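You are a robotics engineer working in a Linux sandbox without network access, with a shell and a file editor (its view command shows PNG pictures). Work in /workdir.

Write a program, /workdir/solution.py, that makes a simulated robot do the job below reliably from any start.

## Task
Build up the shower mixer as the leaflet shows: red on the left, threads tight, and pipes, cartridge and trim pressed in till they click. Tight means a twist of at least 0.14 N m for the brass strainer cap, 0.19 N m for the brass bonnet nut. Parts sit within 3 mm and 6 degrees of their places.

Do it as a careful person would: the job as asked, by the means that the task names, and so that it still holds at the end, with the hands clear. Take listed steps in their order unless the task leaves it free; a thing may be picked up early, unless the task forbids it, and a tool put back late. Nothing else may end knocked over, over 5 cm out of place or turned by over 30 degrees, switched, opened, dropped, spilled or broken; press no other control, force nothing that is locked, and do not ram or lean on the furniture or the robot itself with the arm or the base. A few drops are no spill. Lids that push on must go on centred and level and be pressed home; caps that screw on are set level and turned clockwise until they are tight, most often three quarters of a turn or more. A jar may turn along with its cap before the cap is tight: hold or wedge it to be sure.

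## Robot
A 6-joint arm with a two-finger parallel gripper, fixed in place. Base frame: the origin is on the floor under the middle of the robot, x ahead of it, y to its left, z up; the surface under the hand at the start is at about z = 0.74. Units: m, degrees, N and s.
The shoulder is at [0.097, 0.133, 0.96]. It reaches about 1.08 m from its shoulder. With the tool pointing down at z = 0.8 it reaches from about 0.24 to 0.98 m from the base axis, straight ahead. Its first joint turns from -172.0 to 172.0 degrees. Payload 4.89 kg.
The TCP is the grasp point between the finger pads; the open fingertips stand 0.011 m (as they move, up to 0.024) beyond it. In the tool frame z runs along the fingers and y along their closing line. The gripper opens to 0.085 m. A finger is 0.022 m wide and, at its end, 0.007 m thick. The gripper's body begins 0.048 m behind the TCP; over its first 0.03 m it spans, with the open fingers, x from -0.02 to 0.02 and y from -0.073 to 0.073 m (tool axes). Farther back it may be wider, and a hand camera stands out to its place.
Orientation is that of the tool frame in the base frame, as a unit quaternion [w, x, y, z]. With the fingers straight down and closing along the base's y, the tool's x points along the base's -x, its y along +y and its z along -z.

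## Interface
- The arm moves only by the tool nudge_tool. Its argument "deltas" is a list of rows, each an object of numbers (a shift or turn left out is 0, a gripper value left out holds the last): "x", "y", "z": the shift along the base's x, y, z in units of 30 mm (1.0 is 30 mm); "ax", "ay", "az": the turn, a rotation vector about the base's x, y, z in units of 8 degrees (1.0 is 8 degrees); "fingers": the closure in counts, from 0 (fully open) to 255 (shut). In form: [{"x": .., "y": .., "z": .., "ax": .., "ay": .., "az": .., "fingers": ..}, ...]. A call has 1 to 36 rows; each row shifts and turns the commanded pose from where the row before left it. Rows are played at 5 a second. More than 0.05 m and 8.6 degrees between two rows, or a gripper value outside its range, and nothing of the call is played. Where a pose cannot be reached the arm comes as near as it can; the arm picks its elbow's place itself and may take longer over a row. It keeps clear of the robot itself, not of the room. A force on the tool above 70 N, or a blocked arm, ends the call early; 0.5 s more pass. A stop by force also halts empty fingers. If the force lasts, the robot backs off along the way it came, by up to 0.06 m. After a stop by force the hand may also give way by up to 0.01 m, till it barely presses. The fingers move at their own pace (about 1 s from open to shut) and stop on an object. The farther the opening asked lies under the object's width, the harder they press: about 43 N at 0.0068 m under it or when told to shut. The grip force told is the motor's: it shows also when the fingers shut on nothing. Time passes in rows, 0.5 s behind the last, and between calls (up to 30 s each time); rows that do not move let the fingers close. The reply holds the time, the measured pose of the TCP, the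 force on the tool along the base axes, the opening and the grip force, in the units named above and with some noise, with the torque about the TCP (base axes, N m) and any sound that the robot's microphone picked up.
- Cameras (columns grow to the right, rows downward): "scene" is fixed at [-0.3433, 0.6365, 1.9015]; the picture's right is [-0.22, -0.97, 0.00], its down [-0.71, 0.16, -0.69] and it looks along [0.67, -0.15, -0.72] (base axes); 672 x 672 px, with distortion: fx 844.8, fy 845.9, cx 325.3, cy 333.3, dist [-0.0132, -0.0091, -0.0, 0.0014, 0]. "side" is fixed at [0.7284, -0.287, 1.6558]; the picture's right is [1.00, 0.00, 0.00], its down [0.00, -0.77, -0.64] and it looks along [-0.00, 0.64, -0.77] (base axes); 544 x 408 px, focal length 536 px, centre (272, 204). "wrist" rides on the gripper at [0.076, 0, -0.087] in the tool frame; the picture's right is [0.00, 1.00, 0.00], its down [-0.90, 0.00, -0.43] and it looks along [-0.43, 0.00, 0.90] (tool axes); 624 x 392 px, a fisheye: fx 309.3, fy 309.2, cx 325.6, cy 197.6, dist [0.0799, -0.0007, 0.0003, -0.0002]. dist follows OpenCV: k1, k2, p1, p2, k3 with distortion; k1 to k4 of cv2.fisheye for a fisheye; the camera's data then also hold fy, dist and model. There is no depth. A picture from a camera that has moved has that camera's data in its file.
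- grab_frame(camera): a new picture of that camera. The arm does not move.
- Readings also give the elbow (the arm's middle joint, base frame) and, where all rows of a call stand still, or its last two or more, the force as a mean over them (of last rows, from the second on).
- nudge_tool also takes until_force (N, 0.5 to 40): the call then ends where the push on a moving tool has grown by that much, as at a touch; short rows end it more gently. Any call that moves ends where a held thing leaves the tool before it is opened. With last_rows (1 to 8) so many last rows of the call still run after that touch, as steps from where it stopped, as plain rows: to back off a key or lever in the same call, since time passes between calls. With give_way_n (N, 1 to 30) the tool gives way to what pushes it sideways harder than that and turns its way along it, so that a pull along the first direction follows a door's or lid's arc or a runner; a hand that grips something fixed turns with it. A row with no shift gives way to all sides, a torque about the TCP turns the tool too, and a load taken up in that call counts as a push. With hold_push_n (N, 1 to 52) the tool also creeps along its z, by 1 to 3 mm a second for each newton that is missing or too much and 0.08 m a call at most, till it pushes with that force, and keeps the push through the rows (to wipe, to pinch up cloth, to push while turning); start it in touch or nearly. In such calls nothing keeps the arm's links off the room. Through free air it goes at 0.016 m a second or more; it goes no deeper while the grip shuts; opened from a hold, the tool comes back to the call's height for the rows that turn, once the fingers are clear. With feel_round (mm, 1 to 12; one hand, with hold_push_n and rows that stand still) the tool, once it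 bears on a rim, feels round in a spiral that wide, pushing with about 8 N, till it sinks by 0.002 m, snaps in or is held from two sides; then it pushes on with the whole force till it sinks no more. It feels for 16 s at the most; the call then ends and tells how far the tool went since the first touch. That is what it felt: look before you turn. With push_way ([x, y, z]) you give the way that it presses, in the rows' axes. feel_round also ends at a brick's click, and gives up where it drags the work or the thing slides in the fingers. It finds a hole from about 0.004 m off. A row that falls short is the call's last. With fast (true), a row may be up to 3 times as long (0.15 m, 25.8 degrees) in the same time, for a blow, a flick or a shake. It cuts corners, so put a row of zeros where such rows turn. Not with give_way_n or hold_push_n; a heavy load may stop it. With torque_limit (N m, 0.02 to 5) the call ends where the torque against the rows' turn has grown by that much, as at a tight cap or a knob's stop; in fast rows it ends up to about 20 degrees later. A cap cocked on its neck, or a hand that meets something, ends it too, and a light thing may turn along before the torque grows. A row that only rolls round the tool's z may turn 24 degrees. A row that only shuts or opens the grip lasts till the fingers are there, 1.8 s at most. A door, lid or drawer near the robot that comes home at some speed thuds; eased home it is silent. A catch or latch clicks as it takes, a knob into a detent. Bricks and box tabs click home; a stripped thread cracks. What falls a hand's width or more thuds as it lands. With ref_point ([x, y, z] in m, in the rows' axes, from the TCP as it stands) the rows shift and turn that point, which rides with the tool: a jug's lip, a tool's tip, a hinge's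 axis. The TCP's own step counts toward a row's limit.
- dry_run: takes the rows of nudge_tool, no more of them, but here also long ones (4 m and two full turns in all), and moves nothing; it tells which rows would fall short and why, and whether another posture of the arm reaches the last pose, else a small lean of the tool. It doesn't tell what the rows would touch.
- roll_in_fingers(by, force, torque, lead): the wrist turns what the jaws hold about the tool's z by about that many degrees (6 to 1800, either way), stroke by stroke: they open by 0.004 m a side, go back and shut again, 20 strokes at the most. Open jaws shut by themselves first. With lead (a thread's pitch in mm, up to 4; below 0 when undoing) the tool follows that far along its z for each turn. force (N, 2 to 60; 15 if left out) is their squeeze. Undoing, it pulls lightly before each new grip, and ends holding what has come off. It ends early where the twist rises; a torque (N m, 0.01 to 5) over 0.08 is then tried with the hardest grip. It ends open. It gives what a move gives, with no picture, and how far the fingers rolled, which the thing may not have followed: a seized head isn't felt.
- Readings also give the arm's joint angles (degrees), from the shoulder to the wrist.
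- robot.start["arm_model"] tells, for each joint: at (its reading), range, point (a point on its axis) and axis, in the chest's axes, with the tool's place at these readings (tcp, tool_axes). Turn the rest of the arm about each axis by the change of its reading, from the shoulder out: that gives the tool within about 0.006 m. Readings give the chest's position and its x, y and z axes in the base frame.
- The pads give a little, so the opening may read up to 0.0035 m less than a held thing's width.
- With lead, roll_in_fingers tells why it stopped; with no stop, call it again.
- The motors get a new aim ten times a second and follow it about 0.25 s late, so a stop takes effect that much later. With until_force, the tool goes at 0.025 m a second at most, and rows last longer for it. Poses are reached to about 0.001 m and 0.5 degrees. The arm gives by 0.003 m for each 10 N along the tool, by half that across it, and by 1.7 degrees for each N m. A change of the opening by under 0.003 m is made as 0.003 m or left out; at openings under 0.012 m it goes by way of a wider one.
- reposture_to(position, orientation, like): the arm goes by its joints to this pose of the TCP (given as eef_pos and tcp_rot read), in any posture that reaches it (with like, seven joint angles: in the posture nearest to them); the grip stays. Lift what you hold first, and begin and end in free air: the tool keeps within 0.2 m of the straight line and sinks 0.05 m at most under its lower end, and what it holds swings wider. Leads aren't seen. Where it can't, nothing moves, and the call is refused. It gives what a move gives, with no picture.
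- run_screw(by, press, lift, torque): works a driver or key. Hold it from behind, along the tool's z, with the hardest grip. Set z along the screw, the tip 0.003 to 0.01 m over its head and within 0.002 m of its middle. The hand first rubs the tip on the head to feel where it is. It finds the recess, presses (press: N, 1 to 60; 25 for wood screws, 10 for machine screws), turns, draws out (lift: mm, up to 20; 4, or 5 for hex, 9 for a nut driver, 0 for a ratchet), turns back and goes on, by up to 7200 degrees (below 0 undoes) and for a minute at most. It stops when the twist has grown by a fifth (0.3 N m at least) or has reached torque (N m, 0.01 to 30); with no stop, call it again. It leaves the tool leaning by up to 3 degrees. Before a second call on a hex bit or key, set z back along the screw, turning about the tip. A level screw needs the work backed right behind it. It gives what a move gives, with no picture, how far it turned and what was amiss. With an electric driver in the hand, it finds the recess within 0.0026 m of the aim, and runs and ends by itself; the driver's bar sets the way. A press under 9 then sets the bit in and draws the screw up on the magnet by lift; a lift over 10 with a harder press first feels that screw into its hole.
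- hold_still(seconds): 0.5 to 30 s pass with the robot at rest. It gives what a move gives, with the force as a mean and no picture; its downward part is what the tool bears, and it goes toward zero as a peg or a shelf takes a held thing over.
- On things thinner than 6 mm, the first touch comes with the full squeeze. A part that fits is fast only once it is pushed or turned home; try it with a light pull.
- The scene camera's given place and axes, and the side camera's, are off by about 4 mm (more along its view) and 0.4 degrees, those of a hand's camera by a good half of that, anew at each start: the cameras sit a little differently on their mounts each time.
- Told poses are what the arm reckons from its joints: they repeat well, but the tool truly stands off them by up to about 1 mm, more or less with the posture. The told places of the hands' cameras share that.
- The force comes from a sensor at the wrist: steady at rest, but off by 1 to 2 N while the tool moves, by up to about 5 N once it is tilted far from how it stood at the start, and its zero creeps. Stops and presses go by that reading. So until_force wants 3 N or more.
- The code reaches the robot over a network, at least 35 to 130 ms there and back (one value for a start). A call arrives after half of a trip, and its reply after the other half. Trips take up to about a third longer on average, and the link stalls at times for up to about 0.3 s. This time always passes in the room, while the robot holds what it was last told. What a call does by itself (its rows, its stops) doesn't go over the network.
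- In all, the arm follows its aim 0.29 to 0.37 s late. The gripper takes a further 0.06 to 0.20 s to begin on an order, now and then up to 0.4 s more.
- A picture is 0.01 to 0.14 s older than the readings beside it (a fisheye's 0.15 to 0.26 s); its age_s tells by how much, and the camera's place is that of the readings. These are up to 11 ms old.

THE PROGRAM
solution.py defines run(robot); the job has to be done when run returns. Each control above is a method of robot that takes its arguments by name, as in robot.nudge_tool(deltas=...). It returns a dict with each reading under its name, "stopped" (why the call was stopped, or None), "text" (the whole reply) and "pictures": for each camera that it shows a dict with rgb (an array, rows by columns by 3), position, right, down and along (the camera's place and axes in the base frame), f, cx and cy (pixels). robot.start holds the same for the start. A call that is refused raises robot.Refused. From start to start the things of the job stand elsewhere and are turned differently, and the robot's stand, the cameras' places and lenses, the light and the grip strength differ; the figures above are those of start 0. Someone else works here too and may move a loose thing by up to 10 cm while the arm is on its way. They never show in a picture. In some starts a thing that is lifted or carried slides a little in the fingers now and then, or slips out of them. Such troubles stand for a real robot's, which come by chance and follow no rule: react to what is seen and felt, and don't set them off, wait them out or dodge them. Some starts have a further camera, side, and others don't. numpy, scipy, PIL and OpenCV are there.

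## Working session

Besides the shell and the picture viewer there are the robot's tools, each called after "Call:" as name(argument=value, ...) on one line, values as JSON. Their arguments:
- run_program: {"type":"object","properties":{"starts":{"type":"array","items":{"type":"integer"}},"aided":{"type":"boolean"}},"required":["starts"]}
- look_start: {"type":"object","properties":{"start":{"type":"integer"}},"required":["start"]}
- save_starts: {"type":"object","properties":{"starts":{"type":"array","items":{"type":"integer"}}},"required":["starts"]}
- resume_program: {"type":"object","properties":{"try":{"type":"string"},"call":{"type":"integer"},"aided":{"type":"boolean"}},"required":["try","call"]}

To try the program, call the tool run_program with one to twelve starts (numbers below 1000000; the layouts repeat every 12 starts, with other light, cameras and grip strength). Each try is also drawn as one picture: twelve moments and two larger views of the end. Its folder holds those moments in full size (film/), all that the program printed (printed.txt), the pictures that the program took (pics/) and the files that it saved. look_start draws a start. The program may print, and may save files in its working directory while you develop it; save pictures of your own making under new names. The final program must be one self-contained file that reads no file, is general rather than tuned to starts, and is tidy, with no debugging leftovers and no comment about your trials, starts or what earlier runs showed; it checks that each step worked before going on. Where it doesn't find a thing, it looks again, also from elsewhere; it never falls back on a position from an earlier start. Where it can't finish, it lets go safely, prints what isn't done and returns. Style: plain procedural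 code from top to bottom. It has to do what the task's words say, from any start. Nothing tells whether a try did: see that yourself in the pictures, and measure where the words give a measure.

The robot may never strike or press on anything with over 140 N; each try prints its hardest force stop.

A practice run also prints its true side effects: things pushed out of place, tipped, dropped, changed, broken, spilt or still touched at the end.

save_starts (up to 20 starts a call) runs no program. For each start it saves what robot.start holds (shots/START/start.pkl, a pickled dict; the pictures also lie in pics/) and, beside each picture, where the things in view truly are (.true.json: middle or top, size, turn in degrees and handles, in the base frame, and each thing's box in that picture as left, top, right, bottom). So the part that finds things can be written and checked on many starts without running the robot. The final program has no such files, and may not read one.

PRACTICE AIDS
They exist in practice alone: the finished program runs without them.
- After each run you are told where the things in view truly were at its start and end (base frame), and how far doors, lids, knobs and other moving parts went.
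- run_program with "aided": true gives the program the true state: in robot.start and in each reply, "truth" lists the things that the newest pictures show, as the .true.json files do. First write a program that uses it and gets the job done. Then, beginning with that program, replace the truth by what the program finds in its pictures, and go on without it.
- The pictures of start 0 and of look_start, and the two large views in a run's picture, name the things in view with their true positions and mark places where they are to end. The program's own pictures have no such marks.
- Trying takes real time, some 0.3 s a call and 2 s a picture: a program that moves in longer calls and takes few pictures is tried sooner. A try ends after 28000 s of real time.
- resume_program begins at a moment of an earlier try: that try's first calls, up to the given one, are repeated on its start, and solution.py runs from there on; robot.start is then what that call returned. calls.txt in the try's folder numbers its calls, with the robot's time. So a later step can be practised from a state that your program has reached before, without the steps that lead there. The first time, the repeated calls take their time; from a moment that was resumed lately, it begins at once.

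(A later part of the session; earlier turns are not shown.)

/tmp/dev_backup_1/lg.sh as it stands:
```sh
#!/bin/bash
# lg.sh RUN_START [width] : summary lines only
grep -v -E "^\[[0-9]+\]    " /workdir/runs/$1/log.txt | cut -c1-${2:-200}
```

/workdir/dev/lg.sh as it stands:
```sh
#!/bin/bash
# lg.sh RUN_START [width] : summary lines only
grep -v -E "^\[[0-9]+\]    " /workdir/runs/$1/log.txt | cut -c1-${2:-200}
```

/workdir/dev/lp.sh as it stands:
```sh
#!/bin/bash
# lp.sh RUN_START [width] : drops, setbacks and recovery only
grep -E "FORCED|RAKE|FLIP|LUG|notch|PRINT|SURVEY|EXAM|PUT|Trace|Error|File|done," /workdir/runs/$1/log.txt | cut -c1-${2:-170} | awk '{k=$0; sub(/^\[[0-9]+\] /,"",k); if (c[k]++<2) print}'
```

Call:
run_program(starts=[65,66,67,68,69,70], aided=true)

```text
start 65: the program ran to its end; ended at 2473 s after 1244 calls; force stops 0; side effects: none; picture: runs/023_start65/film.png
truly, at the start (base frame, m): inlet strainer middle [0.316, 0.504, 0.76], turned -96.0 degrees; inlet strainer middle [0.5, 0.355, 0.76], turned -18.0 degrees; red limit ring middle [0.593, 0.352, 0.746], turned -144.0 degrees; chrome sleeve middle [0.908, 0.258, 0.77], turned 15.0 degrees; red supply pipe middle [0.297, 0.725, 0.748], turned -138.0 degrees; brass strainer cap middle [0.193, 0.684, 0.753], turned 10.0 degrees; blue supply pipe middle [0.708, 0.362, 0.748], turned -166.0 degrees; brass strainer cap middle [0.659, 0.443, 0.753], turned 4.0 degrees; valve cartridge middle [0.271, 0.542, 0.753], turned 144.0 degrees; brass bonnet nut middle [0.734, 0.475, 0.749], turned -136.0 degrees; chrome trim plate middle [0.264, 0.885, 0.757], turned 176.0 degrees; shower lever middle [0.779, 0.262, 0.755], turned -51.0 degrees; white lever button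 middle [0.491, 0.22, 0.748], turned 32.0 degrees
truly, at the end (base frame, m): inlet strainer middle [0.456, 0.549, 0.812], turned -103.0 degrees; inlet strainer middle [0.549, 0.456, 0.812], turned -12.0 degrees; red limit ring middle [0.502, 0.502, 0.856], turned -132.0 degrees; chrome sleeve middle [0.502, 0.502, 0.845], turned 43.0 degrees; red supply pipe middle [0.396, 0.608, 0.796], turned -168.0 degrees; brass strainer cap middle [0.549, 0.456, 0.825], turned 131.0 degrees; blue supply pipe middle [0.607, 0.397, 0.796], turned 50.0 degrees; brass strainer cap middle [0.455, 0.549, 0.825], turned -144.0 degrees; valve cartridge middle [0.503, 0.504, 0.845], turned -41.0 degrees; brass bonnet nut middle [0.502, 0.502, 0.841], turned 43.0 degrees; chrome trim plate middle [0.502, 0.502, 0.858], turned -45.0 degrees; shower lever middle [0.48, 0.48, 0.893], turned -45.0 degrees; white lever button middle [0.503, 0.503, 0.91], turned 58.0 degrees; leaflet middle [0.744, 0.686, 0.873], turned -44.0 degrees

start 66: the program ran to its end; ended at 2346 s after 1158 calls; force stops 0; side effects: none; picture: runs/023_start66/film.png
truly, at the start (base frame, m): inlet strainer middle [0.316, 0.566, 0.76], turned 151.0 degrees; inlet strainer middle [0.591, 0.215, 0.76], turned 114.0 degrees; red limit ring middle [0.758, 0.541, 0.746], turned -63.0 degrees; chrome sleeve middle [0.801, 0.471, 0.77], turned -128.0 degrees; red supply pipe middle [0.482, 0.635, 0.748], turned -142.0 degrees; brass strainer cap middle [0.688, 0.608, 0.753], turned 50.0 degrees; blue supply pipe middle [0.773, 0.299, 0.748], turned -128.0 degrees; brass strainer cap middle [0.743, 0.061, 0.753], turned -122.0 degrees; valve cartridge middle [0.261, 0.659, 0.753],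 turned 94.0 degrees; brass bonnet nut middle [0.643, 0.169, 0.749], turned 67.0 degrees; chrome trim plate middle [0.45, 0.916, 0.759], turned 80.0 degrees; shower lever middle [0.951, 0.363, 0.755], turned 17.0 degrees; white lever button middle [0.64, 0.658, 0.748], turned -167.0 degrees
truly, at the end (base frame, m): inlet strainer middle [0.562, 0.514, 0.812], turned 133.0 degrees; inlet strainer middle [0.655, 0.42, 0.812], turned 131.0 degrees; red limit ring middle [0.608, 0.467, 0.856], turned -69.0 degrees; chrome sleeve middle [0.608, 0.466, 0.845], turned -125.0 degrees; red supply pipe middle [0.503, 0.572, 0.796], turned -135.0 degrees; brass strainer cap middle [0.561, 0.513, 0.825], turned -137.0 degrees; blue supply pipe middle [0.714, 0.361, 0.796], turned 45.0 degrees; brass strainer cap middle [0.655, 0.42, 0.825], turned 66.0 degrees; valve cartridge middle [0.609, 0.468, 0.845], turned -44.0 degrees; brass bonnet nut middle [0.608, 0.467, 0.841], turned -102.0 degrees; chrome trim plate middle [0.608, 0.467, 0.858], turned -44.0 degrees; shower lever middle [0.585, 0.444, 0.893], turned -45.0 degrees; white lever button middle [0.608, 0.467, 0.91], turned 23.0 degrees; leaflet middle [0.848, 0.706, 0.873], turned -45.0 degrees

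start 67: the program ran to its end; ended at 2074 s after 1118 calls; force stops 0; side effects: none; picture: runs/023_start67/film.png
truly, at the start (base frame, m): inlet strainer middle [0.073, 0.633, 0.76], turned 39.0 degrees; inlet strainer middle [0.305, 0.833, 0.76], turned 51.0 degrees; red limit ring middle [0.113, 0.923, 0.746], turned -144.0 degrees; chrome sleeve middle [0.127, 0.664, 0.77], turned 179.0 degrees; red supply pipe middle [-0.037, 0.755, 0.748], turned 96.0 degrees; brass strainer cap middle [0.105, 0.522, 0.753], turned 170.0 degrees; blue supply pipe middle [0.391, 0.8, 0.748], turned -95.0 degrees; brass strainer cap middle [0.238, 0.639, 0.753], turned 123.0 degrees; valve cartridge middle [-0.179, 0.605, 0.753], turned -62.0 degrees; brass bonnet nut middle [0.674, 0.706, 0.749], turned 26.0 degrees; chrome trim plate middle [-0.045, 0.845, 0.763], turned -151.0 degrees; shower lever middle [0.428, 0.904, 0.755], turned -173.0 degrees; white lever button middle [0.185, 0.93, 0.748], turned 87.0 degrees
truly, at the end (base frame, m): inlet strainer middle [0.084, 0.761, 0.812], turned 41.0 degrees; inlet strainer middle [0.216, 0.761, 0.812], turned 38.0 degrees; red limit ring middle [0.15, 0.76, 0.856], turned -155.0 degrees; chrome sleeve middle [0.15, 0.76, 0.845], turned 179.0 degrees; red supply pipe middle [0.001, 0.76, 0.796], turned 90.0 degrees; brass strainer cap middle [0.216, 0.76, 0.825], turned -36.0 degrees; blue supply pipe middle [0.299, 0.76, 0.796], turned 97.0 degrees; brass strainer cap middle [0.084, 0.76, 0.825], turned -69.0 degrees; valve cartridge middle [0.15, 0.762, 0.845], turned -1.0 degrees; brass bonnet nut middle [0.15, 0.76, 0.841], turned -113.0 degrees; chrome trim plate middle [0.15, 0.76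, 0.858], turned 0.0 degrees; shower lever middle [0.15, 0.729, 0.893], turned -1.0 degrees; white lever button middle [0.15, 0.761, 0.91], turned 84.0 degrees; trim plate rest middle [-0.086, 0.88, 0.746], turned 9.0 degrees; leaflet middle [0.158, 1.107, 0.873], turned -3.0 degrees

start 68: the program ran to its end; ended at 1804 s after 900 calls; force stops 0; side effects: none; picture: runs/023_start68/film.png
truly, at the start (base frame, m): inlet strainer middle [0.503, 0.635, 0.76], turned -19.0 degrees; inlet strainer middle [0.387, 0.576, 0.76], turned 112.0 degrees; red limit ring middle [0.575, 0.6, 0.746], turned 31.0 degrees; chrome sleeve middle [0.721, 0.475, 0.77], turned 144.0 degrees; red supply pipe middle [0.403, 0.645, 0.748], turned -130.0 degrees; brass strainer cap middle [0.256, 0.83, 0.753], turned -89.0 degrees; blue supply pipe middle [0.659, 0.293, 0.748], turned -173.0 degrees; brass strainer cap middle [0.875, 0.47, 0.753], turned 75.0 degrees; valve cartridge middle [0.194, 0.591, 0.753], turned -159.0 degrees; brass bonnet nut middle [0.546, 0.225, 0.749], turned 118.0 degrees; chrome trim plate middle [0.401, 0.898, 0.761], turned 118.0 degrees; shower lever middle [0.886, 0.194, 0.755], turned 53.0 degrees; white lever button middle [0.469, 0.143, 0.748], turned -36.0 degrees
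truly, at the end (base frame, m): inlet strainer middle [0.549, 0.455, 0.812], turned -33.0 degrees; inlet strainer middle [0.456, 0.549, 0.812], turned 106.0 degrees; red limit ring middle [0.503, 0.502, 0.856], turned 69.0 degrees; chrome sleeve middle [0.502, 0.502, 0.845], turned 156.0 degrees; red supply pipe middle [0.397, 0.608, 0.796], turned 45.0 degrees; brass strainer cap middle [0.455, 0.549, 0.825], turned 49.0 degrees; blue supply pipe middle [0.608, 0.397, 0.796], turned 52.0 degrees; brass strainer cap middle [0.549, 0.455, 0.825], turned -108.0 degrees; valve cartridge middle [0.504, 0.503, 0.845], turned -41.0 degrees; brass bonnet nut middle [0.502, 0.502, 0.841], turned -59.0 degrees; chrome trim plate middle [0.502, 0.502, 0.858], turned -45.0 degrees; shower lever middle [0.48, 0.479, 0.893], turned -44.0 degrees; white lever button middle [0.503, 0.502, 0.91], turned -1.0 degrees; leaflet middle [0.719, 0.742, 0.873], turned -47.0 degrees

start 69: the program ran to its end; ended at 2194 s after 1052 calls; force stops 2, the hardest at 70 N; side effects: none; picture: runs/023_start69/film.png
truly, at the start (base frame, m): inlet strainer middle [0.615, 0.203, 0.76], turned 104.0 degrees; inlet strainer middle [0.998, 0.221, 0.76], turned 129.0 degrees; red limit ring middle [0.892, -0.012, 0.746], turned 172.0 degrees; chrome sleeve middle [0.675, 0.404, 0.77], turned -18.0 degrees; red supply pipe middle [0.554, 0.535, 0.748], turned -115.0 degrees; brass strainer cap middle [0.473, 0.229, 0.753], turned 128.0 degrees; blue supply pipe middle [0.797, 0.193, 0.748], turned -122.0 degrees; brass strainer cap middle [0.986, 0.088, 0.753], turned -3.0 degrees; valve cartridge middle [0.371, 0.368, 0.753], turned 173.0 degrees; brass bonnet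 nut middle [0.804, 0.01, 0.749], turned 55.0 degrees; chrome trim plate middle [0.541, 0.672, 0.762], turned 97.0 degrees; shower lever middle [0.839, 0.275, 0.755], turned -98.0 degrees; white lever button middle [0.704, 0.154, 0.748], turned -140.0 degrees
truly, at the end (base frame, m): inlet strainer middle [0.597, 0.337, 0.812], turned 118.0 degrees; inlet strainer middle [0.69, 0.243, 0.812], turned 143.0 degrees; red limit ring middle [0.892, -0.012, 0.746], turned 172.0 degrees; chrome sleeve middle [0.675, 0.404, 0.77], turned -18.0 degrees; red supply pipe middle [0.538, 0.395, 0.796], turned -136.0 degrees; brass strainer cap middle [0.597, 0.337, 0.825], turned -61.0 degrees; blue supply pipe middle [0.749, 0.184, 0.796], turned 60.0 degrees; brass strainer cap middle [0.69, 0.243, 0.825], turned 166.0 degrees; valve cartridge middle [0.469, 0.39, 0.753], turned -147.0 degrees; brass bonnet nut middle [0.804, 0.01, 0.749], turned 55.0 degrees; chrome trim plate middle [0.541, 0.672, 0.762], turned 97.0 degrees; shower lever middle [0.839, 0.275, 0.755], turned -98.0 degrees; white lever button middle [0.7, 0.091, 0.748], turned -160.0 degrees; trim plate rest middle [0.582, 0.665, 0.746], turned -25.0 degrees; leaflet middle [0.938, 0.48, 0.873], turned -46.0 degrees

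start 70: the program ran to its end; ended at 2103 s after 1086 calls; force stops 0; side effects: none; picture: runs/023_start70/film.png
truly, at the start (base frame, m): inlet strainer middle [0.487, 0.729, 0.76], turned -93.0 degrees; inlet strainer middle [0.771, 0.419, 0.76], turned 102.0 degrees; red limit ring middle [0.796, 0.139, 0.746], turned -120.0 degrees; chrome sleeve middle [0.558, 0.599, 0.77], turned -51.0 degrees; red supply pipe middle [0.37, 0.666, 0.748], turned -124.0 degrees; brass strainer cap middle [0.232, 0.781, 0.753], turned 62.0 degrees; blue supply pipe middle [0.677, 0.415, 0.748], turned -140.0 degrees; brass strainer cap middle [0.667, 0.198, 0.753], turned -73.0 degrees; valve cartridge middle [0.221, 0.659, 0.753], turned -30.0 degrees; brass bonnet nut middle [0.325, 0.373, 0.749], turned -162.0 degrees; chrome trim plate middle [0.368, 0.918, 0.759], turned 70.0 degrees; shower lever middle [0.848, 0.295, 0.755], turned -127.0 degrees; white lever button middle [0.451, 0.411, 0.748], turned -163.0 degrees
truly, at the end (base frame, m): inlet strainer middle [0.455, 0.549, 0.812], turned -100.0 degrees; inlet strainer middle [0.549, 0.456, 0.812], turned 113.0 degrees; red limit ring middle [0.502, 0.502, 0.856], turned -84.0 degrees; chrome sleeve middle [0.501, 0.503, 0.845], turned 17.0 degrees; red supply pipe middle [0.396, 0.608, 0.796], turned -135.0 degrees; brass strainer cap middle [0.455, 0.549, 0.825], turned -158.0 degrees; blue supply pipe middle [0.607, 0.397, 0.796], turned -141.0 degrees; brass strainer cap middle [0.549, 0.456, 0.825], turned 116.0 degrees; valve cartridge middle [0.503, 0.504, 0.845], turned -43.0 degrees; brass bonnet nut middle [0.502, 0.502, 0.841], turned 31.0 degrees; chrome trim plate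 middle [0.502, 0.502, 0.858], turned -45.0 degrees; shower lever middle [0.479, 0.48, 0.893], turned -46.0 degrees; white lever button middle [0.502, 0.502, 0.91], turned -140.0 degrees; leaflet middle [0.746, 0.665, 0.873], turned -45.0 degrees
```

```bash
cd /workdir/dev; for s in 65 66 67 68 70; do echo == $s; ./lp.sh 023_start$s 140 | grep -v -E "File|Trace|TypeError|done|found \[\] \[\]|SURVEY|slipped|PUT" | sed -E 's/ true-own.*//; s/Fitting the [a-z ]+: //; s/^\[([0-9]+)\]/\1/; s/, /,/g' | tr '\n' ';'; echo; done; echo; ./lg.sh 023_start69 170 | awk '{n=substr($1,2)+0} n>=330' | grep -v -E "SURVEY|refine" | head -40
```

```text
== 65
164 FLIP red pipe;171 PRINT practice flip.;210 EXAM red pipe [-321,-80,8] tilt 90 q 0.74;263 PRINT the red pipe does not click this way round.;279 EXAM red pipe [-321,-80,8] tilt 90 q 0.76;307 RAKE blue pipe [245,47,8] 90 149;344 EXAM blue pipe [246,46,8] tilt 90 q 0.53;395 EXAM cartridge [-220,-120,13] tilt 90 q 0.67;419 EXAM cartridge [-221,-121,53] tilt 0 q 0.57;430 FORCED DROP cartridge at [-207,-113,107];465 EXAM cartridge [-173,-86,13] tilt 90 q 0.73;473 EXAM ring [140,-92,6] tilt 0 q 0.95;496 EXAM cartridge [-220,-118,13] tilt 90 q 0.67;523 EXAM cartridge [-281,-120,53] tilt 0 q 0.55;535 LUG OFF -7.0;575 notch 18 16.9 2.4;637 notch 15 10.9 1.7;697 notch 14 11.1 1.8;730 PRINT the cartridge does not go home.;745 EXAM cartridge [0,-200,53] tilt 0 q 0.56;758 LUG OFF 7.0;789 notch 8 -1.2 1.8;821 FORCED DROP nut at [167,132,54];856 EXAM nut [173,144,9] tilt 0 q 0.71;912 RAKE ring [140,-92,6] 0 45;950 EXAM ring [157,-75,6] tilt 0 q 0.95;996 FORCED DROP sleeve at [404,96,107];1031 EXAM sleeve [410,102,30] tilt 0 q 0.79;1132 FORCED DROP lever at [335,53,64];1167 EXAM lever [358,61,15] tilt 0 q 0.57;
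== 66
79 RAKE cap [384,-190,13] 0 45;116 EXAM cap [447,-180,13] tilt 0 q 0.67;208 FLIP red pipe;218 PRINT practice flip.;257 EXAM red pipe [-220,-118,8] tilt 90 q 0.72;316 PRINT the red pipe does not click this way round.;331 EXAM red pipe [-220,-122,8] tilt 90 q 0.71;363 RAKE blue pipe [236,-1,7] 90 187;401 EXAM blue pipe [243,4,8] tilt 90 q 0.62;455 EXAM cartridge [-340,-79,53] tilt 0 q 0.54;465 FORCED DROP cartridge at [-306,-71,109];500 EXAM cartridge [-272,-50,13] tilt 90 q 0.73;522 EXAM cartridge [-319,-61,13] tilt 90 q 0.67;543 EXAM cartridge [-360,-100,53] tilt 0 q 0.53;556 LUG OFF -7.0;584 notch 6 10.3 0.8;596 RAKE nut [236,-185,9] 0 45;633 EXAM nut [238,-183,9] tilt 0 q 0.72;644 FORCED DROP nut at [219,-169,53];679 EXAM nut [227,-174,9] tilt 0 q 0.65;742 RAKE ring [54,159,6] 0 45;779 EXAM ring [53,159,6] tilt 0 q 0.95;947 FORCED DROP lever at [263,1,91];982 EXAM lever [261,-28,21] tilt 90 q 0.57;1006 EXAM lever [347,-23,15] tilt 0 q 0.60;1042 FORCED DROP button at [-101,140,77];1077 EXAM button [-49,151,8] tilt 180 q 0.73;1100 EXAM button [-220,78,13] tilt 90 q 0.62;1122 EXAM button [-220,80,7] tilt 2 q 0.94;
== 67
177 FLIP red pipe;183 PRINT practice flip.;223 EXAM red pipe [-380,-40,8] tilt 90 q 0.73;292 PRINT the red pipe does not click this way round.;333 EXAM red pipe [-185,0,8] tilt 90 q 0.79;399 PRINT the red pipe does not click this way round.;415 EXAM red pipe [-382,-39,8] tilt 90 q 0.80;446 RAKE blue pipe [240,40,8] 90 175;484 EXAM blue pipe [262,39,8] tilt 90 q 0.72;541 EXAM cartridge [-380,-179,53] tilt 0 q 0.51;551 FORCED DROP cartridge at [-367,-173,99];554 LUG OFF 11.0;555 PRINT the hand did not get to its place.;593 EXAM cartridge [-344,-81,53] tilt 0 q 0.55;604 LUG OFF 7.0;636 notch 12 -9.9 0.1;705 EXAM nut [345,-102,9] tilt 0 q 0.76;769 RAKE ring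 [-37,162,6] 0 0;805 EXAM ring [-38,162,6] tilt 0 q 0.94;913 FORCED DROP plate at [-132,-180,72];948 EXAM plate [-141,-193,10] tilt 0 q 0.73;
== 68
79 RAKE cap [-406,58,13] 0 45;116 EXAM cap [-406,58,13] tilt 0 q 0.75;227 RAKE red pipe [-170,31,8] 90 5;264 EXAM red pipe [-172,35,8] tilt 90 q 0.68;322 RAKE cartridge [-279,-154,14] 90 -24;359 EXAM cartridge [-280,-153,13] tilt 90 q 0.59;381 EXAM cartridge [-320,-141,53] tilt 0 q 0.53;392 FORCED DROP cartridge at [-199,-88,135];427 EXAM cartridge [-208,-89,53] tilt 0 q 0.60;471 EXAM cartridge [-178,-67,53] tilt 0 q 0.57;483 LUG OFF 7.0;515 notch 9 -1.6 1.5;746 FORCED DROP lever at [369,39,79];781 EXAM lever [391,42,15] tilt 0 q 0.55;825 RAKE button [231,-278,8] 0 45;863 EXAM button [231,-278,7] tilt 2 q 0.95;
== 70
83 RAKE cap [-388,7,13] 0 45;120 EXAM cap [-388,8,13] tilt 0 q 0.82;213 FLIP red pipe;219 PRINT practice flip.;258 EXAM red pipe [-180,-160,8] tilt 90 q 0.69;317 PRINT the red pipe does not click this way round.;333 EXAM red pipe [-181,-165,8] tilt 90 q 0.77;368 RAKE blue pipe [186,62,7] 90 175;406 EXAM blue pipe [190,64,8] tilt 90 q 0.57;457 EXAM cartridge [-300,-140,13] tilt 90 q 0.69;480 EXAM cartridge [-280,-200,53] tilt 0 q 0.52;490 FORCED DROP cartridge at [-237,-169,114];525 EXAM cartridge [-249,-176,53] tilt 0 q 0.57;537 LUG OFF -7.0;567 notch 5 7.7 -0.2;587 FORCED DROP nut at [-23,-151,90];622 EXAM nut [-21,-149,9] tilt 0 q 0.78;815 FORCED DROP lever at [339,81,80];850 EXAM lever [349,80,15] tilt 0 q 0.53;901 RAKE button [29,-100,8] 0 45;938 EXAM button [28,-100,8] tilt 0 q 0.86;982 EXAM button [26,-92,11] tilt 45 q 0.87;982 RAKE button [26,-92,11] 45 -50;1020 EXAM button [26,-92,11] tilt 45 q 0.90;1043 EXAM button [20,-160,8] tilt 0 q 0.72;

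[337] EXAM cartridge [-300, -60, 53] tilt 0 q 0.54 true-own [-1.4, -3.0, 0.0] tilt 0 dyaw -152.9
[339] PICK cartridge [-301, -60, 53] tilt 0 roll 5
[348] FORCED DROP cartridge at [-241, -49, 118]
[349] PRINT Fitting the cartridge: the cartridge slipped out of the fingers.
[383] EXAM cartridge [-193, -55, 13] tilt 90 q 0.72 true-own [-1.7, -0.1, 0.4] tilt 90
[383] PICK cartridge [-193, -55, 13] tilt 40 roll 62
[394] PUT [-300, -60, 0] tilt 0
[409] EXAM cartridge [-266, -38, 13] tilt 90 q 0.19 true-own [44.2, 60.7, 0.4] tilt 90
[441] EXAM cartridge [-193, -53, 13] tilt 90 q 0.67 true-own [-1.7, -0.8, 0.4] tilt 90
[441] PICK cartridge [-193, -53, 13] tilt 40 roll 62
[446] PRINT Fitting the cartridge: the fingers met something on their way to the cartridge.
[480] EXAM cartridge [-193, -53, 13] tilt 90 q 0.70 true-own [-1.8, -0.8, 0.4] tilt 90
[480] PICK cartridge [-193, -53, 13] tilt 40 roll 62
[491] PUT [-300, -60, 0] tilt 0
[505] EXAM cartridge [-263, -37, 13] tilt 90 q 0.22 true-own [42.0, 57.5, 0.1] tilt 90
[537] EXAM cartridge [-193, -51, 13] tilt 90 q 0.68 true-own [-1.2, -0.7, 0.4] tilt 90
[537] PICK cartridge [-193, -51, 13] tilt 40 roll 63
[542] PRINT Fitting the cartridge: the fingers met something on their way to the cartridge.
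[576] EXAM cartridge [-193, -51, 13] tilt 90 q 0.68 true-own [-1.3, -0.6, 0.4] tilt 90
[576] PICK cartridge [-193, -51, 13] tilt 40 roll 63
[581] PRINT Fitting the cartridge: the fingers met something on their way to the cartridge.
[615] EXAM cartridge [-193, -51, 13] tilt 90 q 0.69 true-own [-1.2, -0.7, 0.4] tilt 90
[615] PICK cartridge [-193, -51, 13] tilt 40 roll 63
[620] PRINT Fitting the cartridge: the fingers met something on their way to the cartridge.
[654] EXAM cartridge [-193, -51, 13] tilt 90 q 0.67 true-own [-1.1, -0.7, 0.4] tilt 90
[654] PICK cartridge [-193, -51, 13] tilt 40 roll 63
[659] PRINT Fitting the cartridge: the fingers met something on their way to the cartridge.
[693] EXAM cartridge [-193, -51, 13] tilt 90 q 0.70 true-own [-1.3, -0.6, 0.4] tilt 90
[693] PICK cartridge [-193, -51, 13] tilt 40 roll 63
[698] PRINT Fitting the cartridge: the fingers met something on their way to the cartridge.
[732] EXAM cartridge [-193, -51, 13] tilt 90 q 0.69 true-own [-1.4, -0.6, 0.4] tilt 90
[732] PICK cartridge [-193, -51, 13] tilt 40 roll 63
[737] PRINT Fitting the cartridge: the fingers met something on their way to the cartridge.
[771] EXAM cartridge [-193, -51, 13] tilt 90 q 0.69 true-own [-1.2, -0.7, 0.4] tilt 90
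[771] PICK cartridge [-193, -51, 13] tilt 40 roll 63
[777] PRINT Fitting the cartridge: the fingers met something on their way to the cartridge.
[811] EXAM cartridge [-193, -51, 13] tilt 90 q 0.68 true-own [-1.2, -0.7, 0.4] tilt 90
[811] PICK cartridge [-193, -51, 13] tilt 40 roll 63
[816] PRINT Fitting the cartridge: the fingers met something on their way to the cartridge.
[850] EXAM cartridge [-193, -51, 13] tilt 90 q 0.66 true-own [-1.3, -0.8, 0.4] tilt 90
```

```bash
cd /workdir; wc -l dev/*.py; cat dev/build.sh
```

```text
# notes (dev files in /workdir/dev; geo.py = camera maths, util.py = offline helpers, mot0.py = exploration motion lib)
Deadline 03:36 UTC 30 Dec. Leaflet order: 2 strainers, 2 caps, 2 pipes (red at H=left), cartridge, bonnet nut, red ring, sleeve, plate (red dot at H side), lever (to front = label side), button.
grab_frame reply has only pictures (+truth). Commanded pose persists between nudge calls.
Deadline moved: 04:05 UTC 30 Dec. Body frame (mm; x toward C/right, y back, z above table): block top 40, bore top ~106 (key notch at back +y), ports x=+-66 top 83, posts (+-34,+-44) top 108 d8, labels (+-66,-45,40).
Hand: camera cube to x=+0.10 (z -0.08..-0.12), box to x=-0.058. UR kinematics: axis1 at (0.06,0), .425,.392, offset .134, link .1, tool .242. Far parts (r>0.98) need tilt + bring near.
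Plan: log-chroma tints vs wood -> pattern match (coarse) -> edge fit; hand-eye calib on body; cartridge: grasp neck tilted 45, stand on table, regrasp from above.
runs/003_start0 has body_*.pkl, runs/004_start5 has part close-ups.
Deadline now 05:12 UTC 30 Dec
   118 dev/a_geo.py
   128 dev/b_parts.py
   194 dev/c_vis.py
   194 dev/d_arm.py
    88 dev/devtail.py
    23 dev/dims.py
    22 dev/e1.py
    24 dev/e2.py
    27 dev/e3.py
    29 dev/e4.py
   282 dev/e_world.py
     4 dev/ed.py
   245 dev/f_handle.py
   311 dev/g_fit.py
    81 dev/geo.py
    52 dev/lib.py
    74 dev/mot0.py
    20 dev/onblock.py
     6 dev/state.py
    26 dev/t1.py
    22 dev/t10.py
    11 dev/t11.py
    19 dev/t12.py
    19 dev/t13.py
    25 dev/t14.py
    18 dev/t15.py
    17 dev/t16.py
    21 dev/t17.py
     8 dev/t18.py
    11 dev/t19.py
    15 dev/t2.py
    17 dev/t20.py
     8 dev/t21.py
    34 dev/t22.py
    10 dev/t23.py
    15 dev/t24.py
    19 dev/t25.py
    20 dev/t26.py
    33 dev/t27.py
    15 dev/t28.py
    19 dev/t29.py
    17 dev/t3.py
    78 dev/t4.py
    30 dev/t5.py
    32 dev/t6.py
     5 dev/t7.py
    10 dev/t8.py
     9 dev/t9.py
    32 dev/util.py
    40 dev/vis0.py
   119 dev/x1.py
    40 dev/x2.py
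   108 dev/x3.py
    25 dev/x4.py
    54 dev/x5.py
    22 dev/x6.py
    26 dev/xdrop.py
   101 dev/xh.py
    38 dev/xover.py
    27 dev/xrake.py
     4 dev/xs.py
  3141 total
#!/bin/bash
cd /workdir/dev
cat a_geo.py b_parts.py c_vis.py d_arm.py e_world.py f_handle.py g_fit.py "$@" > ../solution.py
python -c "import sys; sys.path.insert(0,'/workdir'); import solution" && wc -l ../solution.py; rm -f log.txt
```

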